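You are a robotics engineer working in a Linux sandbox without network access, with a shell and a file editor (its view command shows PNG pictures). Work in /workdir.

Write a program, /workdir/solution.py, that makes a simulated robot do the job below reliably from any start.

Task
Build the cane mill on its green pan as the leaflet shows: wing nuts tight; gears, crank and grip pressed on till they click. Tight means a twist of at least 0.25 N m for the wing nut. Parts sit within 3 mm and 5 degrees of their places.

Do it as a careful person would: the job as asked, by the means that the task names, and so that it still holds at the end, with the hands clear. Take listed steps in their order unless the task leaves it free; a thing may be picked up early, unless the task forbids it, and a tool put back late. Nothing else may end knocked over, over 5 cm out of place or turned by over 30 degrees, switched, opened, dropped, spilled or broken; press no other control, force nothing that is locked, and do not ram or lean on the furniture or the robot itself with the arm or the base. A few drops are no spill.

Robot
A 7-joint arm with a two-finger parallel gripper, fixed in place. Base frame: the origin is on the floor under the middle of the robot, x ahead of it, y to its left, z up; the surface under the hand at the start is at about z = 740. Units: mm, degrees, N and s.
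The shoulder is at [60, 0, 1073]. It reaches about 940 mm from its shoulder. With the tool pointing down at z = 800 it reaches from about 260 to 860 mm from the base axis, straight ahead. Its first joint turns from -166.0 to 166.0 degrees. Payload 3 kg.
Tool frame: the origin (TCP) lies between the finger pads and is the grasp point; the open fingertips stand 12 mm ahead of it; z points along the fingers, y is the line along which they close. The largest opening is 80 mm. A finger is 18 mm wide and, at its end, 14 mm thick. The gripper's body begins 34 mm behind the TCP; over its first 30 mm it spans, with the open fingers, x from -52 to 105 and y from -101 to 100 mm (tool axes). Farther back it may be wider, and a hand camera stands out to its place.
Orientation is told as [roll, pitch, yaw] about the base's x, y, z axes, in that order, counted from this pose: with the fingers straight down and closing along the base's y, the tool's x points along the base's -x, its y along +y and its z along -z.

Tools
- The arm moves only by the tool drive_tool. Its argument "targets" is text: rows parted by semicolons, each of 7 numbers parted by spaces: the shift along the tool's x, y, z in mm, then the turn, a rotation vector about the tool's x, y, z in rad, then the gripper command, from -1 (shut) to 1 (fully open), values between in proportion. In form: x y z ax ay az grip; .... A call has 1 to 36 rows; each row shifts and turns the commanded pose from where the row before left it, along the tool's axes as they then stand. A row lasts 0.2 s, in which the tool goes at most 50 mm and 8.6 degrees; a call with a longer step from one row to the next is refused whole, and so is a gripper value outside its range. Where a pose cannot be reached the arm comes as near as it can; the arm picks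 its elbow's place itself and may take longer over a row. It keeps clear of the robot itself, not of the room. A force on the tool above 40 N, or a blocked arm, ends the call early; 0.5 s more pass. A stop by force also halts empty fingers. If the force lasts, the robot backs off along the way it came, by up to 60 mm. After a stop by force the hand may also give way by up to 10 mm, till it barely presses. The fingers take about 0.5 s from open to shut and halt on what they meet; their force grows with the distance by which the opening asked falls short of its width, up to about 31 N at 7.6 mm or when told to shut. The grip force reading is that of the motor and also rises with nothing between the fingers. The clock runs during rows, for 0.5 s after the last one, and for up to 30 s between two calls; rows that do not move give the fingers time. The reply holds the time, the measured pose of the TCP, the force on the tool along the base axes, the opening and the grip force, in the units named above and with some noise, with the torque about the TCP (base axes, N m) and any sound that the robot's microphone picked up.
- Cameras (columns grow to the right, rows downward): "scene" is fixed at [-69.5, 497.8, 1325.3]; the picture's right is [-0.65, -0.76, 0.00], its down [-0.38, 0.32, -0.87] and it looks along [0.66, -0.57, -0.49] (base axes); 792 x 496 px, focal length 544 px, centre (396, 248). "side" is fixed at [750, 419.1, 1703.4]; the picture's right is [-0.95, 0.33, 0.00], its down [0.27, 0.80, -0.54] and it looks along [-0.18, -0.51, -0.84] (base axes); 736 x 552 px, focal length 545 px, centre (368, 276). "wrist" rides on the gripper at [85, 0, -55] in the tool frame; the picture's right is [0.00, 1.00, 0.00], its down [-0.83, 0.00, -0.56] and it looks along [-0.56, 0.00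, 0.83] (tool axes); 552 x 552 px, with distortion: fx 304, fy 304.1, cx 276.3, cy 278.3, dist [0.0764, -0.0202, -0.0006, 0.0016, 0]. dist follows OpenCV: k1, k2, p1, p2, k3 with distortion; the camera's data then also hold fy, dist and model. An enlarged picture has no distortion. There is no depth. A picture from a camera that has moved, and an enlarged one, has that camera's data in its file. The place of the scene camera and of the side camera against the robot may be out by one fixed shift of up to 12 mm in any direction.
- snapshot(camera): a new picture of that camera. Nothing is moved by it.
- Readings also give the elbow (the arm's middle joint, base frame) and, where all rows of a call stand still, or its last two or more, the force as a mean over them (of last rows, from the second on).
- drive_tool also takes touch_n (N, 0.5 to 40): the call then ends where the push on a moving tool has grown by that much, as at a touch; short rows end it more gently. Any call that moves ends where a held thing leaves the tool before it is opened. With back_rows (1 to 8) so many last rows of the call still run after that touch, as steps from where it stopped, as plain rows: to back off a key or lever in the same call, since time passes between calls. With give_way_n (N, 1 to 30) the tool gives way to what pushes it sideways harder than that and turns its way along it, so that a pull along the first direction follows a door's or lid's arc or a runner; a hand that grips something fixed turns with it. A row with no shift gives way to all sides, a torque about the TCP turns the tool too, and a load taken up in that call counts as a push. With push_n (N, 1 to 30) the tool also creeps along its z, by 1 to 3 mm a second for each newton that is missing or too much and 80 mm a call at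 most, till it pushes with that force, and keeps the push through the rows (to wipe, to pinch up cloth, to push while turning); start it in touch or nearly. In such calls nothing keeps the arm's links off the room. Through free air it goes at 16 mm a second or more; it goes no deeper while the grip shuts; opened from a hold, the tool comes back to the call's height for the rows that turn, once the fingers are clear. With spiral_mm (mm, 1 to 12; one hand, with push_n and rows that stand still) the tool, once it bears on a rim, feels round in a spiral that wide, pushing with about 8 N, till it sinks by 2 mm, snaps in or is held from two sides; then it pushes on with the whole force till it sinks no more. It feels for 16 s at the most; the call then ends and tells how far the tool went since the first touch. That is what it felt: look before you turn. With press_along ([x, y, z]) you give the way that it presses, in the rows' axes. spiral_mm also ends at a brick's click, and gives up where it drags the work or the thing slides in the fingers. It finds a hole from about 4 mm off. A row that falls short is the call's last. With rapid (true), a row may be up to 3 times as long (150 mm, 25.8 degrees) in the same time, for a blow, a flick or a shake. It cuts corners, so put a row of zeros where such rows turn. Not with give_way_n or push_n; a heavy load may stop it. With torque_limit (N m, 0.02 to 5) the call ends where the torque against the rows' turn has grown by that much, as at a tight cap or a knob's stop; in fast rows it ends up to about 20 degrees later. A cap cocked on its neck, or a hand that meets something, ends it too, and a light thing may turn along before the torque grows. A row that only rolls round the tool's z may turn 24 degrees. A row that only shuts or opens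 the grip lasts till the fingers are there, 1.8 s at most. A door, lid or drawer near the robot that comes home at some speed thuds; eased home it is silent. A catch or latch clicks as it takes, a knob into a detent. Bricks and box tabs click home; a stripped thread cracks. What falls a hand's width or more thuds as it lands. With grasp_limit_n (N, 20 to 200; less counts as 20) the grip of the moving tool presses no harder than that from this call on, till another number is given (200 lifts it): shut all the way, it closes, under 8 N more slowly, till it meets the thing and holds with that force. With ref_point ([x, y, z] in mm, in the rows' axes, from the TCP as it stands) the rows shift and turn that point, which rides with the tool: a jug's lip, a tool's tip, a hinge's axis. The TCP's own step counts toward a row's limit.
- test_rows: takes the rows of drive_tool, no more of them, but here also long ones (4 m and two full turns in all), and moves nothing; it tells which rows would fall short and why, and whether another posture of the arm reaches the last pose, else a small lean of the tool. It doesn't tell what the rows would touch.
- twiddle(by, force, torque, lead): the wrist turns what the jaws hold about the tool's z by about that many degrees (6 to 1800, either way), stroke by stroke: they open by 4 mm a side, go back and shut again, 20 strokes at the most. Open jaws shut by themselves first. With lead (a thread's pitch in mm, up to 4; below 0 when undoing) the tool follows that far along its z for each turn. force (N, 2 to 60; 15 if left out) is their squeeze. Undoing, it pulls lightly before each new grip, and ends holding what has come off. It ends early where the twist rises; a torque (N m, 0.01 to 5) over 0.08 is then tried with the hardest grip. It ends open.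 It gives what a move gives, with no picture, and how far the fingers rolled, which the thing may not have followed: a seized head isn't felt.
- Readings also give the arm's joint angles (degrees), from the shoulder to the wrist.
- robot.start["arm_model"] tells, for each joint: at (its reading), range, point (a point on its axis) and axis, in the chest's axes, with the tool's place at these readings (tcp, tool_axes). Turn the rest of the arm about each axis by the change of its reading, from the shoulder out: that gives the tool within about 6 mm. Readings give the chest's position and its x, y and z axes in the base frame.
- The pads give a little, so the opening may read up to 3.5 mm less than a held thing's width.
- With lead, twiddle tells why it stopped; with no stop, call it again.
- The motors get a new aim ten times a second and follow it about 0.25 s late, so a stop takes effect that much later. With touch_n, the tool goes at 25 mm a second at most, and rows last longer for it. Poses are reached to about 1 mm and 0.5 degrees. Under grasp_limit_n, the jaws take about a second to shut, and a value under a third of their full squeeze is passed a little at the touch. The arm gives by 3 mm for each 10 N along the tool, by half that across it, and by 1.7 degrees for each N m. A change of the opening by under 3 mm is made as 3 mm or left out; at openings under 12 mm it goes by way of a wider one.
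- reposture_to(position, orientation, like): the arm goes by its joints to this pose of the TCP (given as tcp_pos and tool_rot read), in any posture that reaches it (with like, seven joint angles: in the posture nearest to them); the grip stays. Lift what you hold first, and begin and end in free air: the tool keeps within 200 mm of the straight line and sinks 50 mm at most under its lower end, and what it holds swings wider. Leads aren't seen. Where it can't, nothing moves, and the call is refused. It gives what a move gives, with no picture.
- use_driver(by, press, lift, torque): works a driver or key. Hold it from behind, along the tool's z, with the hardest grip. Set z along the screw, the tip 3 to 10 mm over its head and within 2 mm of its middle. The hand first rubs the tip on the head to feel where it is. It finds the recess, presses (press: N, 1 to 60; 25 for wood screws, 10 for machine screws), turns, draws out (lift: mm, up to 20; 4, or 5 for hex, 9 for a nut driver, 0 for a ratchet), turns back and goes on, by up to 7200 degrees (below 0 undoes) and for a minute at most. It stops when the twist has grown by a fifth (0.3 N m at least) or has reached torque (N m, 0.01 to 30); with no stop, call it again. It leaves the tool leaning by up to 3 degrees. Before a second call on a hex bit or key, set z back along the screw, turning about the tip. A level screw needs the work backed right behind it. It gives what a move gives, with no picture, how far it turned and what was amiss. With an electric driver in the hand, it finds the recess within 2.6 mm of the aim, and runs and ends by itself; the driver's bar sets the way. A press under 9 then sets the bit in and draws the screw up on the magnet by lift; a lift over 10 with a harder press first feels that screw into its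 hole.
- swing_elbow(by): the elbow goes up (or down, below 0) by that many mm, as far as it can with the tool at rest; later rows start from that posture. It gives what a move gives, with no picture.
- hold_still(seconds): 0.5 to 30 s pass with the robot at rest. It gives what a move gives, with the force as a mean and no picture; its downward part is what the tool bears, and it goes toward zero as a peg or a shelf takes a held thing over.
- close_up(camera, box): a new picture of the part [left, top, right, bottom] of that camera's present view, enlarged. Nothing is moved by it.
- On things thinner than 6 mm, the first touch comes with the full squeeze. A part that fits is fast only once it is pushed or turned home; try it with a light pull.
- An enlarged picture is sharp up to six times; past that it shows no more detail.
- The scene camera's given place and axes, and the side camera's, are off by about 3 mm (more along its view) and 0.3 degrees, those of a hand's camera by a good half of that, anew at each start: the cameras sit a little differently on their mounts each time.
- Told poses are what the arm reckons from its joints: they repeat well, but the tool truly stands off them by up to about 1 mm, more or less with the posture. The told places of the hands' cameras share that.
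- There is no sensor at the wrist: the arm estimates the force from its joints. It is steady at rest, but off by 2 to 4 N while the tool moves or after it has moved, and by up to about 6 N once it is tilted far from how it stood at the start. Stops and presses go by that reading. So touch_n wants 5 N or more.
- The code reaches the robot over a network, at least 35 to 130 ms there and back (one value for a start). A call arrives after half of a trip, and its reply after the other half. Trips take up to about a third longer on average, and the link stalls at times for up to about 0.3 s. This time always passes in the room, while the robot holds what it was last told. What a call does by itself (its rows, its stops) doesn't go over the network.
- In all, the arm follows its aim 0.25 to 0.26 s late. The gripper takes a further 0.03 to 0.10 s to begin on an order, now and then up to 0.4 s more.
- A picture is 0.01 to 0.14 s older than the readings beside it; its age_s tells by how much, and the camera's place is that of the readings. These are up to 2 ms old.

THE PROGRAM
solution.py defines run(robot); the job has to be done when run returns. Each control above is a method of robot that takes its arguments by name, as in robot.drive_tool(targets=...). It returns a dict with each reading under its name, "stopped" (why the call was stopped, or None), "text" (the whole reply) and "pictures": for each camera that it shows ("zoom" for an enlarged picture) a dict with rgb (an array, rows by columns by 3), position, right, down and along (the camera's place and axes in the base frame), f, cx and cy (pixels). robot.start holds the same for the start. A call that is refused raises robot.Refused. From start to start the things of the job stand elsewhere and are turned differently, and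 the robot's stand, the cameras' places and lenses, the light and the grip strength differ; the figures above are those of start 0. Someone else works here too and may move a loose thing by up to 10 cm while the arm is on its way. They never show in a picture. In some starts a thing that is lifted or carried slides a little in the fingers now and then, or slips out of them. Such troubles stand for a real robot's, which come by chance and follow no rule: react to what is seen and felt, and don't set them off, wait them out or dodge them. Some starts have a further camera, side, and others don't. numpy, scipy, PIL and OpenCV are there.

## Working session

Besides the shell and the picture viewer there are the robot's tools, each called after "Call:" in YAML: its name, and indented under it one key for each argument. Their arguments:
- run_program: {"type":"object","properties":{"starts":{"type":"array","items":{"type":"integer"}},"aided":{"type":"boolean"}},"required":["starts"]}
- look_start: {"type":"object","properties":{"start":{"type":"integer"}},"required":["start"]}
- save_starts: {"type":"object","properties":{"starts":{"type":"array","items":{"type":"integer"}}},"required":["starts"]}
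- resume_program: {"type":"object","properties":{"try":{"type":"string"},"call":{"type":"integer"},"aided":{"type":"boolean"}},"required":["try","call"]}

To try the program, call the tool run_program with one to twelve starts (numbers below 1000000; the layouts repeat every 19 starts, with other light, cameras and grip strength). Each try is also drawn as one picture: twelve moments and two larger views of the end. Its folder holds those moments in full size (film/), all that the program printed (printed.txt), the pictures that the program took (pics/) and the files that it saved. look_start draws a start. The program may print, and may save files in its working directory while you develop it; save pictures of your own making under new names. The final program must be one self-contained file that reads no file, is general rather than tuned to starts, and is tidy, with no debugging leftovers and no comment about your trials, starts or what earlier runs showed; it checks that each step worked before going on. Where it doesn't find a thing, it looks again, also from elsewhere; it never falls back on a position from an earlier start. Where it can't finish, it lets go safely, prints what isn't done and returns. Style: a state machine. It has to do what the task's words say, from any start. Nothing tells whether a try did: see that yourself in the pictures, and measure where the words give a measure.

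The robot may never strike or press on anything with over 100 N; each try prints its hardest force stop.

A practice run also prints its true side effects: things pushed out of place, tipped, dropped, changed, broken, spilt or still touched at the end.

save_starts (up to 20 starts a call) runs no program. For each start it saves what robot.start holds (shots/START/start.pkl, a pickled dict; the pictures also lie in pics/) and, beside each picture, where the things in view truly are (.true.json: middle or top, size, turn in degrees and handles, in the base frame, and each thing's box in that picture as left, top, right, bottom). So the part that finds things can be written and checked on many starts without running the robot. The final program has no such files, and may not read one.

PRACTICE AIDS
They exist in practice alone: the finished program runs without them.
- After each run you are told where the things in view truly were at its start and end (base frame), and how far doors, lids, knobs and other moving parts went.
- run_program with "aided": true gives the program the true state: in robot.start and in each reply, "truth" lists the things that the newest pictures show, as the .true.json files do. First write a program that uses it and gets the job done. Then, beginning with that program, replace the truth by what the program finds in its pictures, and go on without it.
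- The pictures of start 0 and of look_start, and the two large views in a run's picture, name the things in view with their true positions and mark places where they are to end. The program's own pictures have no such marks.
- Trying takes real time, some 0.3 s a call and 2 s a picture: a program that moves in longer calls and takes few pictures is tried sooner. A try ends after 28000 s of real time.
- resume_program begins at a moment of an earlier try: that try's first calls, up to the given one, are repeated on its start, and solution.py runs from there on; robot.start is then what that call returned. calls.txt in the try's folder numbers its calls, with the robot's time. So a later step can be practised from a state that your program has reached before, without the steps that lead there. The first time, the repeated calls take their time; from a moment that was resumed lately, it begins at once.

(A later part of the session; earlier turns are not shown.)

```bash
cd /workdir; cat src/55_steps.py; cat /tmp/ed.py; cat /tmp/o.sh; cat /tmp/s.sh; cat build.sh resume.sh final.py
```

```text
# ---------------------------------------------------------------- the leaflet's steps

class Step:
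    """One part and its place in the mill.

    entry is the height above the seat at which the part first meets what takes it, stop the height to which
    it slides freely, and drop the height at which it is let go. fussiness tells how much a leaning hand matters.
    A part that is pressed on has a shoulder (the opening and the height at which the fingertips bear on it),
    and goes on a shaft (the step that brought the shaft, and the shaft's tip in that part's frame).
    stages are the ways of laying the part down to take it anew; letdowns lists those after which it toppled.
    """

    def __init__(self, kind, at, entry, stop=0.0, drop=0.0, aside=0.0, fussiness=1.0, shoulder=None, shaft=None):
        self.kind, self.seat, self.entry, self.stop, self.drop = kind, shift(*at), entry, stop, drop
        self.aside, self.fussiness, self.shoulder, self.shaft = aside, fussiness, shoulder, shaft
        self.rests = kind.rests[1:] if kind in (DRIVE_ROLLER, SIDE_ROLLER) else kind.rests[:3]
        self.spins = np.array(ALL_ROUND if kind is NUT or not kind.fold else
                              [turn(Z, 360 * k / kind.fold) for k in range(kind.fold)])
        self.tries = self.detours = self.searches = 0
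        self.thing = self.stages = self.stage = None
        self.letdowns = []


def leaflet_steps():
    sides = (-1, 1)
    pressed = functools.partial(Step, stop=2.5, fussiness=3)
    drive = Step(DRIVE_ROLLER, (0, 0, 42.5), 12)
    rollers = [Step(SIDE_ROLLER, (side * BUSHING_X, 0, 42.5), 12, aside=side * 8) for side in sides]
    crank = pressed(CRANK, (0, 0, 185.8), 22, shoulder=(18, 22), shaft=(drive, (0, 0, 165)))
    return [Step(STRAINER, (0, RING_Y, 30), 12), drive, *rollers,
            *[Step(SLEEVE, (side * STUD_X, 0, 40), 136, drop=10) for side in sides],
            Step(BRIDGE, (0, 0, 136), 72, fussiness=2),
            *[Step(NUT, (side * STUD_X, 0, 155.7), 20, stop=8.5) for side in sides],
            pressed(BRASS_GEAR, (0, 0, 157.2), 50, shoulder=(31, 10), shaft=(drive, (0, 0, 165))),
            *[pressed(STEEL_GEAR, (side * BUSHING_X, 0, 157.2), 25, shoulder=(31, 10), shaft=(roller, (0, 0, 140)))
              for side, roller in zip(sides, rollers)],
            crank, pressed(GRIP, (PIN_X, 0, 197.6), 30, shoulder=(0, 58), shaft=(crank, (PIN_X, 0, 42)))]
def sub(f,a,b):
    f='/workdir/src/'+[x for x in __import__('os').listdir('/workdir/src') if x.startswith(str(f))][0]
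    s=open(f).read(); assert s.count(a)==1,(f,a,s.count(a)); open(f,'w').write(s.replace(a,b))
def between(f,a,b,new):
    f='/workdir/src/'+[x for x in __import__('os').listdir('/workdir/src') if x.startswith(str(f))][0]
    s=open(f).read(); assert s.count(a)==1,(f,a,s.count(a)); i=s.index(a); j=s.index(b,i+len(a)) if b else len(s)
    open(f,'w').write(s[:i]+new+s[j:])
#!/bin/bash
cd /workdir; for r in "$@"; do [ -f $r/log.txt ] && W=5000 /tmp/odd.sh $r | sed 's/\[[0-9]*\] doubt [^|]*| //g; s/\[[0-9]*\] calibrated [^|]*| //g; s/np.float64(\([0-9]*\.[0-9]\)[0-9]*)/\1/g; s/\(\.[0-9]\)[0-9]\{3,\}/\1/g; s/confirm \([a-z ]*\) \(0\.[0-9]*\) [^|]*|/c \1 \2 |/g; s/spiral stopped[^|]*|/spiral |/g' | cut -c1-${W:-900} | grep -v '^$'; done; date
#!/bin/bash
cd /workdir; echo "== $1"; ./lg.sh runs/$1 ${W:-150} | grep -v posture | awk -F'[][]' -v A=$2 -v B=$3 '$2>=A && $2<=B' | sed "s/; the commanded pose is now the measured one//; s/np.float64(\([0-9]*\.[0-9]\)[0-9]*)/\1/g; s/\(\.[0-9][0-9]\)[0-9]\{3,\}/\1/g" | grep -v "${X:-^$}"
#!/bin/bash
# usage: build.sh [extra file]  -> solution.py
cd /workdir; cat src/*.py $@ > solution.py; python3 -m py_compile solution.py
#!/bin/bash
# usage: resume.sh states/file.pkl [extra.py]: builds a solution that goes on from that state
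cd /workdir
python3 - "$1" > /tmp/resume_tail.py <<'P'
import sys,base64,zlib
print("\n\n_STATE=%r\ndef run(robot):\n    import zlib,base64\n    b,s=restore(Counted(robot),_pickle.loads(zlib.decompress(base64.b64decode(_STATE))))\n    (globals().get('experiment') or Build.run)(b,s)"%base64.b64encode(zlib.compress(open(sys.argv[1],'rb').read())))
P
./build.sh exp/devlog.py $2 /tmp/resume_tail.py
"""Writes solution.py from src/ without the development hooks."""
import glob, re, ast, py_compile, builtins
s = "".join(open(f).read() for f in sorted(glob.glob("/workdir/src/*.py")))
s = "".join(l for l in s.splitlines(True) if not re.match(r"\s*(log|checkpoint)\(", l))
for a, b in [("    def run(self, state=None):\n        state, faults = state or self.find_mill, 0\n",
              "    def run(self):\n        state, faults = self.find_mill, 0\n")]:
    assert s.count(a) == 1
    s = s.replace(a, b)
s += "\n\ndef run(robot):\n    Build(robot).run()\n"
open("/workdir/solution.py", "w").write(s)
py_compile.compile("/workdir/solution.py", doraise=True)
tree = ast.parse(s)
loads = {n.id for n in ast.walk(tree) if isinstance(n, ast.Name) and isinstance(n.ctx, ast.Load)} | {n.attr for n in ast.walk(tree) if isinstance(n, ast.Attribute) and isinstance(n.ctx, ast.Load)}
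defined = set(dir(builtins))
for n in ast.walk(tree):
    if isinstance(n, (ast.FunctionDef, ast.ClassDef)):
        defined.add(n.name)
        if n.name not in loads and not n.name.startswith("__") and n.name != "run": print("unused def", n.name)
    if isinstance(n, ast.Name) and isinstance(n.ctx, ast.Store):
        defined.add(n.id)
        if n.id not in loads and n.id != "_": print("unused name", n.id, n.lineno)
    if isinstance(n, ast.arg): defined.add(n.arg)
    if isinstance(n, ast.alias): defined.add(n.asname or n.name)
    if isinstance(n, ast.ExceptHandler) and n.name: defined.add(n.name)
    if isinstance(n, ast.Attribute) and isinstance(n.ctx, ast.Store) and n.attr not in loads: print("unused attr", n.attr, n.lineno)
    if isinstance(n, ast.FunctionDef):
        used = {m.id for m in ast.walk(n) if isinstance(m, ast.Name) and isinstance(m.ctx, ast.Load)}
        for m in ast.walk(n):
            if isinstance(m, ast.Name) and isinstance(m.ctx, ast.Store) and m.id not in used and m.id != "_": print("unused local", n.name, m.id, m.lineno)
        for a in n.args.args:
            if a.arg not in used and a.arg != "self": print("unused arg", n.name, a.arg)
for n in ast.walk(tree):
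    if isinstance(n, ast.Name) and n.id not in defined: print("undefined", n.id, n.lineno)
for i, l in enumerate(s.splitlines(), 1):
    if len(l) > 120: print("long", i)
print(len(s.splitlines()), "lines")
```

```bash
cd /workdir; cat src/80_build.py
```

```text
# ---------------------------------------------------------------- the job

MOST_TRIES = 18
ERRAND_TRIES = 6
MOST_STROKES = 24
MOST_SEARCHES = 3
MOST_FAULTS = 5
MOST_SECONDS = 3600
GIVE = 0.3
PITCH = 1.5
TIGHT = 0.7


class Build:
    """The job as a state machine: each state is a method that returns the next one."""

    def __init__(self, robot):
        self.arm, self.scene = Arm(robot), Scene()
        self.planner = Planner(self.arm, self.scene)
        self.eyes = Eyes(self.arm, self.scene, self.planner)
        self.steps, self.avoid = leaflet_steps(), []
        self.step = self.errand = self.thing = self.move = self.origin = self.place = self.in_mill = None
        self.misses, self.stalls, self.fast, self.jolted = 0, 0, False, False

    def run(self, state=None):
        state, faults = state or self.find_mill, 0
        while state:
            log("STATE", state.__name__, self.step.kind.name if self.step else "")
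            checkpoint(self, state)
            try:
                state = state()
            except (self.arm.robot.Refused, ArithmeticError, LookupError, ValueError, cv2.error) as fault:
                log("  FAULT", __import__("traceback").format_exc())
                print(f"Trouble in {state.__name__}: {fault}")
                faults += 1
                state = self.take_stock if faults < MOST_FAULTS else self.give_up if faults == MOST_FAULTS else None

    @property
    def to_do(self):
        return [step for step in self.steps if not step.thing]

    def holds(self):
        return self.arm.opening > 2.5 and "left the tool" not in (self.arm.stopped or "")

    def holding(self, place):
        """The tool pose that brings the held part to a place."""
        return place @ inverse(self.scene.in_hand)

    def offset(self, thing, step):
        """How far the thing is beside and above its seat, and how much it leans."""
        T = inverse(self.scene.mill @ step.seat) @ thing.pose
        T = max((T @ flip for flip in thing.kind.flips), key=lambda T: T[2, 2])
        return np.linalg.norm(T[:2, 3]), T[2, 3], angle(T[:3, 2], Z)

    def let_go(self):
        """Opens the fingers as far as there is room, and backs the hand away."""
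        arm, thing = self.arm, self.thing
        arm.grip(self.planner.opening(arm.tool, arm.posture, arm.opening + 1, thing))
        self.scene.held = None
        arm.line(arm.aim @ shift(0, 0, -BACK_OFF), 80)

    # ---- getting to know the table

    def find_mill(self):
        for azimuth in (0, -44, 44, -88, 88, -22, 22, -66, 66):
            if self.eyes.station(azimuth, 380, 470, 12):
                self.eyes.scan([BASE])
            if self.scene.of(BASE):
                return self.survey
        return self.give_up

    def survey(self):
        eyes, ahead = self.eyes, heading(self.scene.mill[:, 1])
        for azimuth in (0, -20, 20):
            if eyes.station(ahead + azimuth, 380, 450, -15) and eyes.find_leaflet(ahead):
                break
        eyes.search(KINDS)
        log("missing", [k.name for k in self.scene.missing()])
        if not any(eyes.calibrate() > FOUND for _ in range(2)):
            return self.give_up
        log("calibrated", unscrew(self.arm.correction) * (1, 1, 1, 573, 573, 573), self.scene.mill[:3, 3])
        return self.begin_step

    def begin_step(self):
        """Takes up the next step, unless a later step's part has to be moved before the mill shuts it in."""
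        if self.jolted:
            return self.review
        if not self.to_do:
            return self.finish
        self.step, self.errand, self.avoid = self.to_do[0], None, []
        for thing, step in self.planner.shut_in(self.to_do).items():
            if step.kind is not self.step.kind and step.tries < ERRAND_TRIES:
                self.step, self.errand = step, thing
                return self.choose
        return self.locate_seat

    def locate_seat(self):
        """Looks at the shaft, and at the gear to mesh with, if the step's part has such."""
        step, scene = self.step, self.scene
        if step.kind is STEEL_GEAR:
            brass = scene.of(BRASS_GEAR)[0]
            self.eyes.inspect(brass, IN_MILL)
            twist = wrap(heading((inverse(scene.mill) @ brass.pose)[:, 0]), 360 / TEETH)
            step.seat[:3, :3] = turn(Z, -twist / 2)[:3, :3]
        if step.shaft:
            carrier, tip = step.shaft[0].thing, step.shaft[1]
            self.eyes.inspect(carrier, IN_MILL)
            log("  shaft", carry(inverse(scene.mill) @ carrier.pose, tip)[:2] - step.seat[:2, 3])
            step.seat[:2, 3] = carry(inverse(scene.mill) @ carrier.pose, tip)[:2]
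        return self.choose

    def search(self):
        """Finds the things that were lost from sight; the step's part may have fallen into its place."""
        scene, step = self.scene, self.step
        seat = scene.mill @ step.seat
        if any(kind is step.kind and np.linalg.norm((spot - seat[:3, 3])[:2]) < 60 for kind, spot in scene.lost):
            thing = Thing(step.kind, raised(seat, step.stop))
            if not self.errand and self.eyes.inspect(thing, IN_MILL) and thing.clear:
                scene.things.append(thing)
                self.thing, self.place, self.misses = thing, seat, 0
                return self.check
        self.eyes.search([step.kind] + [kind for kind, _ in scene.lost])
        log("missing", [k.name for k in self.scene.missing()])
        step.searches += not scene.loose(step.kind)
        if step.searches == MOST_SEARCHES:
            step.tries = MOST_TRIES
        return self.begin_step if self.errand or self.jolted else self.choose

    def review(self):
        """After a fall or a knock, makes sure that the parts which only stand in the mill are still there."""
        self.jolted = False
        covered = any(thing.fitted for thing in self.scene.of(BRIDGE))
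        for step in self.steps:
            if step.thing and (step.kind is STRAINER or not covered):
                if not self.eyes.inspect(step.thing, IN_MILL):
                    self.scene.forget(step.thing)
                    step.thing = None
        return self.begin_step

    # ---- taking a part

    def choose(self):
        """Picks a part for the step, sees how it lies now, and plans how to take it."""
        step, scene = self.step, self.scene
        step.tries += 1
        if self.arm.reply["clock"] > MOST_SECONDS:
            return self.give_up
        if step.tries > (ERRAND_TRIES if self.errand else MOST_TRIES):
            return self.begin_step if self.errand else self.give_up
        if scene.lost or not scene.loose(step.kind):
            return self.search
        things = sorted(scene.loose(step.kind), key=lambda t: abs(np.linalg.norm(t.middle[:2]) - 480))
        for self.thing in [self.errand] if self.errand else things:
            if not self.eyes.inspect(self.thing):
                scene.forget(self.thing)
                return self.search
            self.eyes.scan()
            if scene.lost:
                return self.search
            if self.avoid or not self.thing.clear:
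                self.eyes.scrutinise(self.thing)
            self.move, self.in_mill = ((self.planner.detour(self.thing, step, self.avoid), False) if self.errand
                                       else self.planner.transfer(self.thing, step, self.avoid))
            if self.move:
                log("  move", self.move.cost, self.in_mill, "grasp at", self.move.grasp[:3, 3], "w", self.move.width, "tilt", tilts((self.thing.pose @ self.move.grasp)[None]), "at", self.thing.middle)
                return self.approach
        return self.improvise

    def improvise(self):
        """The part cannot be taken squarely: plans a rough move for it, or else moves its nearest neighbour."""
        thing = self.thing
        self.move, self.in_mill = self.planner.rescue(thing, self.avoid), False
        if self.move:
            log("  rescue", "grasp at", self.move.grasp[:3, 3], "span", self.move.span, "tilt", tilts((thing.pose @ self.move.grasp)[None]), "drag", None if self.move.drag is None else self.move.drag[:3, 3])
            return self.approach
        others = [(step, other) for step in self.to_do for other in self.scene.loose(step.kind)
                  if other is not thing and step.tries < ERRAND_TRIES]
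        gaps = [thing.shape.distance(carry(inverse(thing.pose), other.marks)).min() + 30 * step.tries
                for step, other in others]
        if min(gaps, default=np.inf) < 160:
            (self.step, self.errand), self.avoid = others[np.argmin(gaps)], []
            return self.choose
        self.avoid = []
        return self.begin_step

    def approach(self):
        """Brings the open hand before the part and makes sure that it still lies there."""
        arm, thing, move = self.arm, self.thing, self.move
        planned = thing.pose
        take = planned @ move.grasp
        if not self.planner.travel(take @ shift(0, 0, -STAND_OFF), move.posture):
            self.avoid.append(move.grasp)
            return self.choose
        arm.grip(self.planner.opening(take, move.posture, move.span, thing))
        if not self.eyes.confirm(thing):
            self.avoid.append(move.grasp)
            return self.choose
        if not thing.kind.fold:
            thing.pose = thing.pose @ turn(Z, heading((inverse(thing.pose) @ planned)[:, 0]))
        distance, degrees = gap(take, thing.pose @ move.grasp)
        return self.grasp if distance < 5 and degrees < 8 else self.choose

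    def grasp(self):
        arm, thing, move = self.arm, self.thing, self.move
        take = thing.pose @ move.grasp
        arm.line(take @ shift(0, 0, -45), 100)
        arm.line(take @ shift(0, 0, -5), 25, touch_n=9)
        for _ in range(2):
            if gap(arm.tool, take)[0] > 1.5:
                arm.line(take, 8, touch_n=9)
        log("  at grasp", arm.stopped, unscrew(inverse(take) @ arm.tool)[:3], arm.force)
        if gap(arm.tool, take)[0] < 3:
            arm.grip(0)
            log("  width", arm.opening, move.width, arm.reply["grip_force"], arm.force)
            if move.width - 5.5 < arm.opening < move.span + 3:
                thing.pose = thing.pose @ move.slew
                self.scene.held, self.scene.in_hand = thing, inverse(arm.tool) @ thing.pose
                self.origin = thing.pose, arm.posture
                return self.lift if move.drag is None else self.drag
        self.avoid.append(move.grasp)
        arm.grip(self.planner.opening(arm.tool, arm.posture, move.span, thing))
        arm.line(arm.aim @ shift(0, 0, -STAND_OFF), 80)
        return self.choose

    def drag(self):
        arm = self.arm
        arm.line(self.move.drag @ raised(arm.aim, 1), 25, touch_n=15)
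        log("  dragged", arm.stopped, arm.force)
        return self.leave

    def lift(self):
        arm, step = self.arm, self.step
        beside, above, _ = self.offset(self.thing, step)
        lifted = arm.line(raised(arm.aim, LIFT + (max(0, step.entry - above) if beside < 6 else 0)), 25, touch_n=18)
        if not self.holds():
            return self.recover
        if not lifted and arm.stopped:
            self.avoid.append(self.move.grasp)
            self.let_go()
            return self.choose
        self.eyes.check_held()
        self.misses = self.stalls = 0
        return self.carry

    def recover(self):
        """The part has left the fingers: lets it come to rest, and marks where to look for it."""
        arm, scene, thing = self.arm, self.scene, self.thing
        thing.pose, scene.held = arm.tool @ scene.in_hand, None
        log("  LOST", arm.stopped, arm.opening, thing.middle)
        self.jolted = scene.near_mill(thing.middle)
        scene.forget(thing)
        arm.stay(10)
        arm.line(arm.aim @ shift(0, 0, -BACK_OFF), 80)
        return self.search

    # ---- bringing it to its place

    def carry(self):
        """Carries the part to above its seat or, if it cannot be fitted as it is held, to a free spot or back."""
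        step = self.step
        found = self.in_mill and self.stalls < 2 and self.planner.destination(step, True)
        self.in_mill = bool(found)
        found = found or self.stalls < 4 and self.planner.destination(step, False) or self.stalls < 6 and self.origin
        if not found:
            self.place = raised(self.thing.pose, self.scene.floor - self.thing.corners[:, 2].min())
            return self.set_down
        self.place, posture = found
        above = raised(self.place, HOVER)
        if self.in_mill:
            above = pose(at=self.scene.mill[:3, 0] * step.aside + step.entry * Z) @ above
        arrived = self.planner.travel(self.holding(above), posture)
        log("  carried", arrived, self.in_mill, "tilt", tilts(self.arm.tool[None]), self.arm.opening, self.arm.stopped)
        if not self.holds():
            return self.recover
        if not arrived:
            self.stalls += 1
            self.eyes.check_held()
            return self.carry
        return self.align if self.in_mill else self.set_down

    def set_down(self):
        """Lays the part on the table, to take it anew."""
        arm, scene, thing = self.arm, self.scene, self.thing
        self.eyes.check_held()
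        clear = carry(self.place, thing.shape.corners)[:, 2].min() - scene.floor
        arm.line(self.holding(raised(self.place, 12 - min(clear, 0))), 60)
        arm.line(self.holding(raised(self.place, -clear - 3 if clear < 5 else 1)), 15, touch_n=6)
        log("  set down", str(arm.stopped)[:18], carry(arm.tool @ scene.in_hand, thing.shape.corners)[:, 2].min() - scene.floor, arm.force)
        return self.leave

    def leave(self):
        """Lets go of the part on the table."""
        scene, thing = self.scene, self.thing
        if not self.holds():
            return self.recover
        thing.pose = raised(thing.kind.settled(self.arm.tool @ scene.in_hand), scene.floor)
        self.let_go()
        self.step.detours += 1
        self.avoid = []
        return self.watch

    def watch(self):
        """Sees how the part has come to rest, and shuns a way of laying it down that has not worked."""
        scene, step, thing = self.scene, self.step, self.thing
        spot, lean = thing.middle, angle(thing.pose[:3, 2], Z)
        if not self.eyes.inspect(thing):
            scene.forget(thing)
            self.eyes.search([thing.kind])
        as_meant = any(np.linalg.norm(t.middle - spot) < 130 and abs(angle(t.pose[:3, 2], Z) - lean) < 20
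                       for t in scene.loose(thing.kind))
        log("  watched", as_meant, step.stage, lean, [angle(t.pose[:3, 2], Z) for t in scene.loose(thing.kind)])
        if step.stage is not None and not as_meant:
            step.letdowns.append(step.stage)
            step.stages = None
        step.stage = None
        return self.begin_step if self.errand else self.choose

    def align(self):
        """Measures the part in the fingers and sets it right over its seat."""
        arm, step = self.arm, self.step
        before = self.scene.in_hand
        self.eyes.check_held()
        if not self.holds():
            return self.recover
        distance, degrees = gap(self.holding(self.place), self.place @ inverse(before))
        if distance > 4 or degrees > 5:
            arm.line(self.holding(raised(self.place, step.entry + HOVER)), 60)
            return self.carry
        arm.sounds = ""
        arm.line(self.holding(raised(self.place, step.entry + HOVER - 4)), 40)
        arm.line(self.holding(raised(self.place, step.entry + 5)), 40)
        arm.stay()
        log("  hover", arm.force, unscrew(inverse(arm.aim) @ arm.tool)[:3])
        return self.insert

    def insert(self):
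        """Lowers the part until it bears on its seat."""
        arm, step, thing = self.arm, self.step, self.thing
        thing.pose = arm.tool @ self.scene.in_hand
        goal = step.drop or step.stop - 5
        arm.line(raised(arm.aim, goal - self.offset(thing, step)[1]), 20, touch_n=10)
        if not self.holds():
            return self.recover
        self.eyes.check_held()
        log("  inserted", str(arm.stopped)[:18], *self.offset(thing, step), arm.force, arm.torque, arm.sounds.split())
        if self.offset(thing, step)[1] > step.stop + step.drop + 2.5:
            return self.free_part
        return self.press if step.shoulder and not arm.clicked else self.release

    def free_part(self):
        """The part has stopped short: tries again, feeling for the way in or turning a gear, then takes it anew."""
        arm, step = self.arm, self.step
        self.misses += 1
        above = self.offset(self.thing, step)[1]
        on_teeth = step.kind is STEEL_GEAR and above < 13
        if on_teeth:
            step.seat = step.seat @ turn(Z, 120 / TEETH)
        elif self.misses in (2, 4):
            arm.stay(8, push_n=10, spiral_mm=4, press_along=(-arm.aim[2, :3]).tolist())
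            log("  spiral", arm.stopped)
            return self.insert if self.holds() else self.recover
        arm.line(raised(arm.aim, step.entry + HOVER - above), 40)
        if not self.holds():
            return self.recover
        self.in_mill = self.misses < 5
        return self.align if self.in_mill and not on_teeth else self.carry

    def press(self):
        """Presses the part on, ever harder, until it clicks, and eases off."""
        arm = self.arm
        for force in (18, 23, 27, 30):
            if not arm.clicked:
                arm.stay(8, push_n=force, press_along=(-arm.aim[2, :3]).tolist())
                log("  pressed", force, str(arm.stopped)[:40], arm.clicked, arm.force, (arm.tool @ self.scene.in_hand)[2, 3] - self.place[2, 3])
        arm.line(raised(arm.aim, GIVE * max(0, arm.force[2])), 15)
        log("  eased", arm.force)
        return self.release

    def release(self):
        """Lets go of the part; by its grip the crank is first turned into line with the mill."""
        arm, step = self.arm, self.step
        if step.kind is GRIP and arm.clicked:
            back = pose(at=-step.seat[1, 3] * self.scene.mill[:3, 1])
            arm.line(back @ arm.aim, 10, touch_n=10)
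            self.place, step.seat[1, 3] = back @ self.place, 0
        self.let_go()
        self.fast = bool(step.shoulder) and arm.clicked
        self.thing.pose = raised(self.place, 0 if self.fast else step.stop)
        self.misses = 0
        return self.check

    def check(self):
        """Sees whether the part sits in its place, and whether it is still to be fastened."""
        step, thing = self.step, self.thing
        seen = step.kind is not STRAINER and self.eyes.confirm(thing, IN_MILL) or self.eyes.inspect(thing, IN_MILL)
        beside, above, lean = self.offset(thing, step)
        log("  check", seen, beside, above, lean, self.fast)
        if not self.fast:
            if not seen:
                self.scene.forget(thing)
                return self.search
            if beside > 3.5 or above > step.stop + 3.5 or lean > 5:
                return self.choose
            if step.kind is NUT or step.shoulder:
                self.misses += 1
                return self.choose if self.misses > 2 else self.tamp if step.shoulder else self.thread
        thing.fitted, step.thing, self.fast = True, thing, False
        return self.begin_step

    # ---- fastening it

    def reach_over(self, point, yaws, opening):
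        """Takes the hand, pointing down, to above a point in the mill; gives its pose at the point, or None."""
        tools = np.array([tool_pose(point, yaw) for yaw in yaws])
        cost, postures = self.planner.rate(tools, np.full(len(tools), opening - 8), self.thing,
                                           [lambda t: shift(0, 0, BACK_OFF) @ t])
        best = cost.argmin()
        if np.isfinite(cost[best]) and self.planner.travel(raised(tools[best], BACK_OFF + 10), postures[best]):
            self.arm.grip(opening)
            return tools[best]
        return None

    def tamp(self):
        """Pushes the part home with the fingertips."""
        arm, (opening, height) = self.arm, self.step.shoulder
        point = self.thing.pose[:3, 3] * (1, 1, 0) + (self.place[2, 3] + height + 12) * Z
        tool = self.reach_over(point, heading(self.scene.mill[:, 0]) + np.arange(0, 360, 30), opening)
        if tool is not None:
            arm.sounds = ""
            arm.line(raised(tool, 10), 80)
            arm.line(raised(tool, -13), 8, touch_n=36)
            self.fast = arm.clicked
            log("  tamped", arm.stopped, self.fast, arm.force, arm.tool[2, 3] - tool[2, 3])
            arm.line(raised(tool, BACK_OFF), 80)
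        return self.check

    def thread(self):
        """Turns the nut down stroke by stroke, looking at it after each, until it is tight on the bridge."""
        arm, nut = self.arm, self.thing
        tool = self.reach_over(nut.pose[:3, 3] + 15 * Z, heading(nut.pose[:, 0]) + np.array([0, 180]), 58)
        if tool is None:
            return self.give_up
        self.eyes.confirm(nut, IN_MILL)
        for _ in range(MOST_STROKES):
            back = wrap(heading(arm.tool[:, 0]) - heading(nut.pose[:, 0]), 180)
            wrist = math.degrees(arm.posture[6]) + back
            arm.roll(back - 180 * math.floor((wrist + 195) / 180) + 0.01, 23)
            arm.line(tool_pose(nut.pose[:3, 3] + 15 * Z, heading(-arm.tool[:, 0])), 50)
            arm.grip(0)
            before, stroke = arm.tool, min(300, 108 - math.degrees(arm.posture[6]))
            arm.roll(stroke, 12, PITCH * stroke / 360, torque_limit=TIGHT)
            tight = "torque" in (arm.stopped or "")
            turned = heading(arm.tool[:, 0]) - heading(before[:, 0])
            arm.grip(58)
            guess = about(nut.pose[:3, 3], turn(Z, turned)) @ raised(nut.pose, arm.tool[2, 3] - before[2, 3])
            guesses = [guess @ turn(Z, slip) for slip in (0, 15, 30, 45, 70)]
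            picture = arm.photo(carry(guess, nut.shape.corners))
            nut.pose = self.eyes.best_fit(nut, guesses, picture, ON_THREAD, (3, 1.5, 1))[0]
            log("  stroke", stroke, tight, self.eyes.best_fit(nut, guesses, picture, ON_THREAD, (3, 1.5, 1))[1], self.offset(nut, self.step)[1])
            self.fast = tight and self.offset(nut, self.step)[1] < 2
            if self.fast:
                break
        arm.line(raised(arm.aim, BACK_OFF), 100)
        return self.check

    # ---- ending

    def take_stock(self):
        """Goes on after a refused call or a failed reckoning."""
        if self.scene.held:
            self.stalls += 1
            return self.carry
        self.arm.line(raised(self.arm.aim, BACK_OFF), 40, touch_n=10)
        return self.begin_step if self.step else self.survey if self.scene.of(BASE) else self.find_mill

    def finish(self):
        self.eyes.station(heading(self.scene.mill[:, 1]), 380, 470, 12)
        self.arm.grip(OPEN)
        print("Not done: " + ", ".join(step.kind.name for step in self.to_do) if self.to_do else "Done.")

    def give_up(self):
        """Lays down what the hand holds, and ends."""
        arm = self.arm
        if self.scene.held:
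            thing = self.scene.held
            thing.pose = arm.tool @ self.scene.in_hand
            arm.line(raised(arm.aim, self.scene.floor - thing.corners[:, 2].min()), 25, touch_n=6)
            self.let_go()
        if self.scene.of(BASE):
            return self.finish
        print("Not done: the mill's base was not found.")
        return None
```

```bash
cd /workdir; cat src/60_planning.py
```

```text
# ---------------------------------------------------------------- planning

STAND_OFF = 70.0
BACK_OFF = 45.0
LIFT = 35.0
HOVER = 22.0
TRAVEL_ROOM = 22.0
REGRASP = 3.0

SKEWS = sorted(itertools.product((0, 15, -15, 30, -30, 42, -42), (0, 7, -7, 14, -14)),
               key=lambda skew: np.abs(skew) @ (1, 1.5))

# grasp is the tool's pose and slew the turn that the closing fingers give the thing, both in the thing's frame;
# span is the gap that the fingers need, width what is left of it, and drag a shift over the table instead of a lift.
Move = collections.namedtuple("Move", "cost grasp posture span width slew drag", defaults=[np.eye(4), None])
TAKING = [lambda tools: raised(tools, LIFT), lambda tools: tools @ shift(0, 0, -STAND_OFF)]


def tilts(tools):
    return np.degrees(np.arccos(np.clip(-tools[:, 2, 2], -1, 1)))


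class Planner:
    """Chooses grasps, places and ways that the arm can reach and that keep the hand off everything."""

    def __init__(self, arm, scene):
        self.arm, self.scene, self.kinematics = arm, scene, arm.kinematics

    def room(self, tools, postures, widths, play, skip):
        """Clearance of the arm and the hand's body, and of the fingers, at each tool pose."""
        low, high = tools[:, :3, 3].min(0), tools[:, :3, 3].max(0)
        points = self.scene.cloud(skip)
        points = points[np.all((points > low - 210) & (points < high + 210), 1)]
        body, fingers = hand_clearance(tools, widths, play, points)
        body_height, finger_height = hand_height(tools, widths + play)
        joints, axes, _ = self.kinematics.forward(postures)
        balls = np.stack([joints[:, 5] - back * axes[:, 4] + aside * axes[:, 5] for back, aside, _ in FOREARM]
                         + [tools[:, :3, 3] - back * tools[:, :3, 2] for back in (170, 235)], 1)
        links = balls[..., 2] - self.scene.floor
        coarse = self.scene.cloud(skip, False)
        if len(coarse):
            links = np.minimum(links, cKDTree(coarse).query(balls, distance_upper_bound=100)[0])
        links -= np.r_[FOREARM[:, 2], 60, 60]
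        body = np.minimum.reduce([body, body_height - self.scene.floor, links.min(1)])
        return body, np.minimum(fingers, finger_height - self.scene.floor)

    def opening(self, tool, posture, width, skip):
        """How wide the fingers may open around a thing of this width."""
        fingers = self.room(tool[None], posture[None], np.array([width + 8]), 16, skip)[1][0]
        return min(OPEN, width + (20 if fingers > 1 else 9))

    def rate(self, tools, widths, skip, ways):
        """Cost and posture of gripping at each tool pose; ways are the straight moves made from there."""
        cost, postures = np.full(len(tools), np.inf), np.zeros((len(tools), 7))
        body, fingers = hand_height(tools, widths + 8)
        i = np.flatnonzero((body > self.scene.floor + 3) & (fingers > self.scene.floor + 0.7))
        if len(i):
            postures[i], cost[i] = self.kinematics.solve(tools[i])
        for way in ways:
            i = np.flatnonzero(np.isfinite(cost))
            if len(i):
                cost[i] = np.maximum(cost[i], self.kinematics.follow(way(tools[i]), postures[i])[1])
        i = np.flatnonzero(np.isfinite(cost))
        if len(i):
            body, fingers = self.room(tools[i], postures[i], widths[i], 8, skip)
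            cost[i] = np.where((body > 3) & (fingers > 0.7), 0.5 * cost[i] + np.maximum(0, 15 - body) / 8
                               + np.maximum(0, 6 - fingers) / 10, np.inf)
        return cost, postures

    def rate_places(self, thing, tools, widths, lift, memory):
        """Cost and posture of letting go at each tool pose; the rows go with the widths."""
        shape = tools.shape[:2]
        tools, widths = tools.reshape(-1, 4, 4), np.repeat(widths, shape[1])
        keys = [(np.round(t[:3] * (20, 20, 20, 1)).astype(int).tobytes(), w) for t, w in zip(tools, widths)]
        new = list({key: i for i, key in enumerate(keys) if key not in memory}.values())
        if new:
            ways = [lambda t: shift(0, 0, lift) @ t, lambda t: t @ shift(0, 0, -BACK_OFF)]
            memory.update(zip((keys[i] for i in new), zip(*self.rate(tools[new], widths[new], thing, ways))))
        cost, postures = zip(*(memory[key] for key in keys))
        return np.reshape(cost, shape), np.reshape(postures, (*shape, 7))

    @staticmethod
    def twist(kind, T, tools):
        """The torque (N mm) of the thing's weight that would turn it between the pads; infinite if it would roll."""
        torque = kind.weight * np.cross(carry(T, kind.centre) - tools[:, :3, 3] - PAD_MIDDLE * tools[:, :3, 2], Z)
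        return np.where(np.abs(torque @ T[:3, 2]) < 78, np.abs(np.sum(torque * tools[:, :3, 1], 1)), np.inf)

    def effort(self, kind, T, grasps, fussiness):
        """Reluctance to hold the thing at T with each grasp: for the hand's lean and the weight's leverage."""
        tools = T @ grasps
        cost = fussiness * (tilts(tools) / 45) ** 2 + self.twist(kind, T, tools) / 80 + 3 * np.abs(tools[:, 2, 1])
        return np.where(tilts(tools) < 100, cost, np.inf)

    @staticmethod
    def shunned(grasps, avoid):
        """Reluctance to use grasps that resemble those which have failed."""
        return sum(3 * np.exp(-np.linalg.norm((grasps - failed)[:, :3] * (2, 2, 2, 0.1), axis=(1, 2)))
                   for failed in avoid)

    def best_move(self, thing, extra, settle, avoid, limit=np.inf):
        """The cheapest grasp by which the thing can be taken and put somewhere.

        extra is the least further cost of each of its grasps; settle(grasps, widths) gives the cost of reach and room.
        """
        grasps, widths, reluctance = thing.kind.grasps
        least = reluctance + self.effort(thing.kind, thing.pose, grasps, 0.8) + extra + self.shunned(grasps, avoid)
        body, fingers = hand_height(thing.pose @ grasps, widths + 8)
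        least[(body < self.scene.floor + 3) | (fingers < self.scene.floor + 0.7)] = np.inf
        order, best = np.argsort(least), None
        for first in range(0, len(order), 130):
            batch = order[first:first + 130]
            batch = batch[least[batch] + 0.3 < limit]
            if not len(batch):
                break
            take, postures = self.rate(thing.pose @ grasps[batch], widths[batch], thing, TAKING)
            for some in np.array_split(np.argsort(least[batch] + take), 6):
                some = some[least[batch[some]] + take[some] + 0.3 < limit]
                if len(some):
                    i = batch[some]
                    total = least[i] - extra[i] + take[some] + settle(grasps[i], widths[i])
                    k = total.argmin()
                    if total[k] < limit:
                        limit = total[k]
                        best = Move(limit, grasps[i[k]], postures[some[k]], widths[i[k]], widths[i[k]])
        return best

    def fitting_effort(self, step, grasps):
        """Cost of fitting the step's part with each grasp, for each way up, before reach and room are counted."""
        off_axis = np.linalg.norm(grasps[:, :2, 3] + PAD_MIDDLE * grasps[:, :2, 2], axis=1) / 25 if step.shoulder else 0
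        efforts = [self.effort(step.kind, self.scene.mill @ step.seat @ flip, grasps, step.fussiness)
                   for flip in step.kind.flips]
        return np.where(np.abs(grasps[:, 2, 1]) < 0.3, np.array(efforts) + off_axis, np.inf)

    def settle_in_mill(self, thing, step, grasps, widths, memory):
        """For each grasp the cost, the place and the posture of the best way to fit the thing."""
        kind, rows = step.kind, np.arange(len(grasps))
        efforts = self.fitting_effort(step, grasps)
        places = self.scene.mill @ step.seat @ step.spins @ np.array(kind.flips)[efforts.argmin(0), None]
        cost, postures = self.rate_places(thing, raised(places, step.drop) @ grasps[:, None], widths,
                                          step.entry - step.drop + HOVER, memory)
        best = cost.argmin(1)
        return cost[rows, best] + efforts.min(0), places[rows, best], postures[rows, best]

    def table_effort(self, kind, T, grasps, widths):
        """Cost of holding the thing at T, just over a bare table, with each grasp."""
        body, fingers = hand_height(T @ grasps, widths + 8)
        return np.where((body > 1) & (fingers > 0.7), self.effort(kind, T, grasps, 0.8), np.inf)

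    def stages(self, thing, step):
        """The poses in which the step's part can be let go on the table, each with the cost still to come
        and the tool pose of the next take."""
        kind = step.kind
        grasps, widths, reluctance = kind.grasps
        ways = [(i, raised(T, drop), lean / 40 + drop / 8) for i, rest in enumerate(step.rests)
                for outcome, T, lean in kind.landings if outcome is rest
                for drop in ((0, 15, 30) if i == 0 and lean >= 45 and kind.shape.radius < 40 else (0,))]
        rests, landings, risks = (np.array(column) for column in zip(*ways))
        for failed in step.letdowns:
            risks += 2 * (rests == rests[failed]) + 2 * (np.arange(len(ways)) == failed)
        take = np.array([self.table_effort(kind, rest, grasps, widths) for rest in step.rests]) + reluctance
        put = np.array([self.table_effort(kind, raised(T, 2), grasps, widths) for T in landings])
        easy = self.fitting_effort(step, grasps).min(0) + reluctance < 8
        onward = np.full(len(grasps), np.inf)
        onward[easy] = self.settle_in_mill(thing, step, grasps[easy], widths[easy], {})[0]
        for _ in range(4):
            to_come = (take + onward).min(1)[rests] + REGRASP + risks
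            onward = np.minimum(onward, (put + to_come[:, None]).min(0))
        takes = np.array(step.rests) @ grasps[(take + onward).argmin(1)]
        return landings, np.minimum(to_come, 50), takes[rests]

    def spot_cost(self, thing, spots):
        """How cramped, hard to reach or close to the table's edge each spot would be for the thing."""
        size = min(thing.shape.radius, 85)
        edge = np.array([self.scene.on_table(p) for p in spots])
        room = cKDTree(self.scene.cloud(thing, False)[:, :2]).query(spots[:, :2])[0] - size
        way = sum(np.linalg.norm((spots - end)[:, :2], axis=1) for end in (thing.middle, self.scene.mill[:3, 3]))
        return (np.maximum(0, 110 - room) / 20 + np.abs(np.linalg.norm(spots[:, :2], axis=1) - 520) / 100 + way / 350
                + np.maximum(0, 160 - edge) / 50 + 100 * (edge < 40 + size)), room

    def free_spots(self, thing, count=4):
        """Easily reached spots on the table with room around them."""
        spots = np.array([(r * math.cos(a), r * math.sin(a), self.scene.floor) for r in range(400, 760, 30)
                          for a in np.radians(np.arange(-110, 111, 4))])
        cost, room = self.spot_cost(thing, spots)
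        cost[room < 10] += 60
        chosen = []
        for _ in range(count):
            chosen.append(spots[cost.argmin()])
            cost[np.linalg.norm(spots - chosen[-1], axis=1) < 110] += 200
        return chosen

    def lies_free(self, thing, places):
        """Whether the thing would lie well inside the table's edge and clear of all else, at each place."""
        edge = np.array([min(map(self.scene.on_table, carry(T, thing.shape.box))) for T in places])
        return (edge > 25) & (self.thing_room(thing, places) > 8)

    def staging_effort(self, thing, step, grasps, widths):
        """Cost of going by each of the step's stages with each grasp, before reach and room are counted."""
        step.stages = step.stages or self.stages(thing, step)
        return np.array([self.table_effort(thing.kind, raised(T, 2), grasps, widths) + to_come + step.detours
                         for T, to_come, _ in zip(*step.stages)])

    def settle_on_table(self, thing, step, spots, grasps, widths, memory):
        """For each grasp the cost, the place and the posture of the best way to lay the thing down."""
        efforts, rows = self.staging_effort(thing, step, grasps, widths), np.arange(len(grasps))
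        landings, _, takes = (column[efforts.argmin(0), None] for column in step.stages)
        turns = np.array([pose(at=spot) @ turn(Z, yaw) for spot in spots for yaw in range(0, 360, 45)])
        places = turns @ landings
        cost, postures = self.rate_places(thing, raised(places, 3) @ grasps[:, None], widths, LIFT, memory)
        cost += np.minimum(self.rate_places(thing, raised(turns @ takes, 3), 0 * widths + 30, LIFT, memory)[0], 3)
        cost += np.repeat(np.arange(len(spots)), 8) * 0.3
        for row, stage in enumerate(efforts.argmin(0)):
            if stage not in memory:
                memory[stage] = self.lies_free(thing, places[row])
            cost[row, ~memory[stage]] = np.inf
        best = cost.argmin(1)
        return cost[rows, best] + efforts.min(0), places[rows, best], postures[rows, best]

    def detour(self, thing, step, avoid, limit=np.inf):
        """The best move that lays the thing on a free spot, on its way into the mill."""
        grasps, widths, _ = thing.kind.grasps
        spots, memory = self.free_spots(thing), {}
        return self.best_move(thing, self.staging_effort(thing, step, grasps, widths).min(0),
                              lambda *holds: self.settle_on_table(thing, step, spots, *holds, memory)[0], avoid, limit)

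    def transfer(self, thing, step, avoid):
        """The best next move for the thing, and whether it ends in the mill rather than on the table."""
        memory = {}
        move = self.best_move(thing, self.fitting_effort(step, thing.kind.grasps[0]).min(0),
                              lambda *holds: self.settle_in_mill(thing, step, *holds, memory)[0], avoid)
        if move and move.cost < REGRASP + 2:
            return move, True
        detour = self.detour(thing, step, avoid, move.cost if move else np.inf)
        return (detour, False) if detour else (move, True)

    def destination(self, step, in_mill):
        """The place and posture for the thing as it sits in the hand: in the mill, or else on the table."""
        thing = self.scene.held
        holds = inverse(self.scene.in_hand)[None], np.array([self.arm.opening])
        if in_mill:
            cost, places, postures = self.settle_in_mill(thing, step, *holds, {})
        else:
            cost, places, postures = self.settle_on_table(thing, step, self.free_spots(thing), *holds, {})
            step.stage = self.staging_effort(thing, step, *holds).argmin() if np.isfinite(cost[0]) else None
        return (places[0], postures[0]) if np.isfinite(cost[0]) else None

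    # ---- getting a thing out of a tight or distant spot

    def within_reach(self, thing, T):
        """Whether the thing could be taken squarely if it lay at T."""
        kept, thing.pose = thing.pose, T
        move = self.best_move(thing, np.zeros(len(thing.kind.grasps[0])), lambda *holds: 0, ())
        thing.pose = kept
        return move is not None

    def shut_in(self, steps):
        """The loose parts that could not be taken at their turn, when the steps before them are done."""
        scene, kept, found = self.scene, self.scene.things, {}
        scene.things = list(kept)
        for step, following in zip(steps, steps[1:] + [None]):
            if following is None or following.kind is not step.kind:
                loose = scene.loose(step.kind)
                found.update({thing: step for thing in loose if not self.within_reach(thing, thing.pose)})
                scene.things = [thing for thing in scene.things if thing not in loose]
            scene.things.append(Thing(step.kind, scene.mill @ step.seat))
            scene.things[-1].fitted = True
        scene.things = kept
        return found

    def rough_takes(self, thing, avoid):
        """Moves whose fingers straddle the thing, ever more askew."""
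        grasps, widths, reluctance = thing.kind.rough_grasps
        pads = thing.pose @ grasps @ shift(0, 0, PAD_MIDDLE)
        level = (np.abs(pads[:, 2, 1]) < 0.2) & (tilts(pads) < 70)
        pads, widths, own = pads[level], widths[level], carry(thing.pose, thing.shape.skin(2.5))

        def seen_from(tools):
            return (own @ tools[:, :3, :3] - tools[:, None, :3, 3] @ tools[:, :3, :3]).transpose(2, 0, 1)

        for yaw, roll in SKEWS:
            askew = pads @ turn(X, roll)
            askew[:, :3, :3] = turn(Z, yaw)[:3, :3] @ askew[:, :3, :3]
            tools = askew @ shift(0, 0, -PAD_MIDDLE)
            x, y, z = seen_from(tools)
            spans = 2 * np.where((np.abs(x) < 10) & (z < 12), np.abs(y), 0).max(1)
            tools[:, 2, 3] += np.maximum(0, self.scene.floor + 1.5 - hand_height(tools, spans + 8)[1])
            x, y, z = seen_from(tools)
            caught = np.where((np.abs(x) < 8) & (z < 5), y, 0)
            i = np.flatnonzero((spans < OPEN - 7) & (np.minimum(caught.max(1), -caught.min(1)) > 0.4 * widths)
                               & (hand_clearance(tools, spans + 8, 0, own, 4)[0] > 2))
            cost, postures = self.rate(tools[i], spans[i], thing, TAKING)
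            takes = inverse(thing.pose) @ tools[i]
            cost += reluctance[level][i] / TUG + tilts(tools[i]) / 45
            cost += np.where(self.shunned(takes, avoid) > 1, np.inf, 0)
            for k in np.argsort(cost)[:min(3, np.isfinite(cost).sum())]:
                slew = inverse(thing.pose) @ askew[i[k]] @ inverse(pads[i[k]]) @ thing.pose
                yield Move(cost[k], takes[k], postures[k], spans[i[k]], widths[i[k]], slew)

    def rescue(self, thing, avoid):
        """A rough move that drags the thing to where it can be taken squarely, or else lifts it."""
        rays = np.array([[pose(at=carry(turn(Z, a), r * X)) for r in range(0, 140, 15)] for a in range(0, 360, 20)])
        shifts = rays.reshape(-1, 4, 4)
        wanted = min(4, self.thing_room(thing, thing.pose[None])[0] - 1)
        for move in self.rough_takes(thing, avoid):
            tool, slewed = thing.pose @ move.grasp, thing.pose @ move.slew
            postures, strain = self.kinematics.follow(shifts @ tool, np.tile(move.posture, (len(shifts), 1)))
            body, fingers = self.room(shifts @ tool, postures, np.full(len(shifts), move.span), 8, thing)
            free = np.isfinite(strain) & (body > 3) & (fingers > 0.7)
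            free &= self.thing_room(thing, shifts @ slewed) > wanted
            ends = rays[:, 4::4][np.minimum.accumulate(free.reshape(rays.shape[:2]), 1)[:, 5::4]]
            if len(ends):
                lying = raised(thing.kind.settled(slewed), self.scene.floor)
                cost = self.spot_cost(thing, thing.middle + ends[:, :3, 3])[0]
                for end in ends[np.argsort(cost)[:min(5, np.sum(cost < 100))]]:
                    if self.within_reach(thing, end @ lying):
                        return move._replace(drag=end)
            if free[0] and self.twist(thing.kind, slewed, tool[None])[0] < 70:
                return move
        return None

    # ---- ways through free air

    def thing_room(self, thing, poses):
        """Clearance of the thing from the others, at each pose."""
        shape, points, room = thing.shape, self.scene.cloud(thing), []
        for T in poses:
            near = points[np.linalg.norm(points - carry(T, shape.middle), axis=1) < shape.radius + 30]
            room.append(shape.distance(carry(inverse(T), near)).min(initial=30))
        return np.array(room)

    def passing_room(self, tools, postures):
        """Clearance of the arm, the hand and what it holds, at each tool pose."""
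        scene = self.scene
        rooms = list(self.room(tools, postures, np.full(len(tools), self.arm.opening), 0, None))
        if scene.held:
            poses = tools @ scene.in_hand
            heights = (poses[:, 2, :3] @ scene.held.shape.corners.T).min(1) + poses[:, 2, 3] - scene.floor
            rooms += [self.thing_room(scene.held, poses), heights]
        return np.min(rooms, 0)

    def tightest(self, stops):
        """By how much a way keeps the wanted room (less near its ends), and the leg and posture where it is least."""
        postures = [self.arm.posture] + [posture for _, posture in stops]
        legs = [self.kinematics.track(leg, 1.6) for leg in zip(postures, postures[1:])]
        track = np.vstack(legs)
        tools = self.kinematics.forward(track)[2]
        room, wanted = self.passing_room(tools, track), np.full(len(tools), TRAVEL_ROOM)
        for end in (0, -1):
            away = np.linalg.norm(tools[:, :3, 3] - tools[end, :3, 3], axis=1)
            wanted = np.minimum(wanted, room[end] - 0.25 * abs(room[end]) - 1 + 0.12 * away)
        worst = (room - wanted).argmin()
        leg = np.searchsorted(np.cumsum([len(leg) for leg in legs]), worst, "right")
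        return (room - wanted)[worst], leg, (tools[worst], track[worst])

    def bent(self, stops, bends):
        """The way with its tightest passage moved up and toward the robot, by the best of the bends."""
        _, leg, (tool, posture) = self.tightest(stops)
        ways = [stops[:leg] + self.lifted(tool, posture, tool[2, 3] + up, inward) + stops[leg:] for up, inward in bends]
        return max(ways, key=lambda way: self.tightest(way)[0])

    def lifted(self, tool, posture, level, inward):
        """The pose raised to the level and drawn toward the robot, farther if it is out of reach."""
        toward = unit(tool[:3, 3] * (-1, -1, 0))
        poses = np.array([pose(at=toward * (inward + more) + Z * max(0, level - tool[2, 3])) @ tool
                          for more in (0, 30, 60, 120, 200)])
        postures, strain = self.kinematics.follow(poses, np.tile(posture, (len(poses), 1)), 2.4)
        usable = np.flatnonzero(np.isfinite(strain))
        return [(poses[usable[0]], postures[usable[0]])] if len(usable) else []

    def low_ways(self, goal, posture):
        """Ways that keep a carried thing close over the table, and raise it only beside the goal."""
        here = self.arm.tool, self.arm.posture
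        offsets = np.array([carry(turn(Z, a), (r, 0, 0)) for r in (110, 160, 210, 270) for a in range(0, 360, 20)])
        feet = goal[:3, 3] + offsets
        cost = (np.linalg.norm((feet - here[0][:3, 3])[:, :2], axis=1) + 2.5 * np.linalg.norm(offsets, axis=1)
                + 3 * np.maximum(0, np.abs(np.linalg.norm(feet[:, :2], axis=1) - 480) - 90))
        tops = np.array([pose(at=offset) @ goal for offset in offsets[np.argsort(cost)[:36]]])
        top_postures, strain = self.kinematics.follow(tops, np.tile(posture, (len(tops), 1)))
        for level in here[0][2, 3] + np.array([0, 30, 70]):
            start = self.lifted(*here, level, 0) if level > here[0][2, 3] else []
            if level > goal[2, 3] - 60:
                over = self.lifted(goal, posture, level, 0) if level > goal[2, 3] + 10 else []
                yield start + over + [(goal, posture)]
            else:
                lows = raised(tops, level - goal[2, 3])
                low_postures, low_strain = self.kinematics.follow(lows, top_postures)
                clear = np.isfinite(strain + low_strain) & (self.passing_room(lows, low_postures) > TRAVEL_ROOM)
                for i in np.flatnonzero(clear)[:8:3]:
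                    yield start + [(lows[i], low_postures[i]), (tops[i], top_postures[i]), (goal, posture)]

    def high_ways(self, goal, posture):
        """Ways that rise, cross over and come down, the lowest first."""
        here = self.arm.tool, self.arm.posture
        low, high = sorted((here[0][2, 3], goal[2, 3]))
        top = max(high, self.scene.floor + 200)
        for level, inward in [(low, 0), (low + 50, 0), (high, 0), (high + 50, 0), (top + 50, 0), (top + 110, 0),
                              (top + 110, 120), (top + 190, 0), (top + 260, 120)]:
            yield [stop for end in (here, (goal, posture)) if level > end[0][2, 3] + 10 or inward
                   for stop in self.lifted(*end, level, inward)] + [(goal, posture)]

    def route(self, goal, posture):
        """The stops of the lowest way to the goal that keeps clear, or of the clearest one."""
        choices = [(self.low_ways, ((0, 70), (0, 140), (40, 0), (30, 210)))] * bool(self.scene.held)
        for ways, bends in choices + [(self.high_ways, ((60, 0), (130, 0), (60, 120), (0, -80)))]:
            tried = []
            for stops in ways(goal, posture):
                tried.append((self.tightest(stops)[0], stops))
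                if tried[-1][0] >= 0:
                    return stops
            for _, stops in sorted(tried, key=lambda way: -way[0])[:3]:
                for _ in range(3):
                    stops = self.bent(stops, bends)
                    tried.append((self.tightest(stops)[0], stops))
                    if tried[-1][0] >= 0:
                        return stops
        log("  no clear route", max(t[0] for t in tried))
        return max(tried, key=lambda way: way[0])[1]

    def travel(self, goal, near):
        """Moves through free air to the goal, in a posture near the given one; tells whether it got there."""
        postures, strain = self.kinematics.follow(goal, near[None])
        if np.isinf(strain[0]):
            postures, strain = self.kinematics.solve(goal)
        return np.isfinite(strain[0]) and all(self.arm.repose(*stop) for stop in self.route(goal, postures[0]))

    def viewpoint(self, targets, distance, toward=-Z, unlike=(), skip=None):
        """A tool pose and posture from which the camera sees the targets, looking nearly toward a direction."""
        turns = np.array([tool_pose((0, 0, 0), yaw, pitch, roll) for yaw in range(0, 360, 30)
                          for pitch in (-20, -5, 10, 22, 34) for roll in (-22, 0, 22)])
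        looks = (turns @ self.arm.mount)[:, :3, 2]
        tools = np.tile(turns, (3, 1, 1))
        further = np.repeat([0, 70, 150], len(turns))
        looks = np.tile(looks, (3, 1))
        eyes = targets.mean(0) - looks * (distance + further)[:, None]
        tools[:, :3, 3] = eyes - (tools @ self.arm.mount)[:, :3, 3]
        cost = np.degrees(np.arccos(np.clip(looks @ unit(toward), -1, 1))) / 20 + further / 70
        for look in unlike:
            cost += 4 * np.maximum(0, 1 - np.degrees(np.arccos(np.clip(looks @ look, -1, 1))) / 40)
        postures, strain = self.kinematics.solve(tools)
        cost += strain + np.abs(postures - self.arm.posture).max(1) / 2
        order = [i for i in np.argsort(cost)[:60] if np.isfinite(cost[i])]
        if not order:
            return None
        room = np.minimum(*self.room(tools[order], postures[order], np.full(len(order), OPEN), 0, None))
        order = np.array(order)[room > TRAVEL_ROOM][:20]
        for i in order:
            hidden = np.zeros(len(targets), bool)
            for thing in self.scene.things:
                if thing is not skip:
                    back = inverse(thing.pose)
                    hidden |= thing.shape.hides(carry(back, targets), carry(back, eyes[i]))
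            cost[i] += 6 * hidden.mean()
        best = min(order, key=lambda i: cost[i], default=None)
        return None if best is None else (tools[best], postures[best])
```

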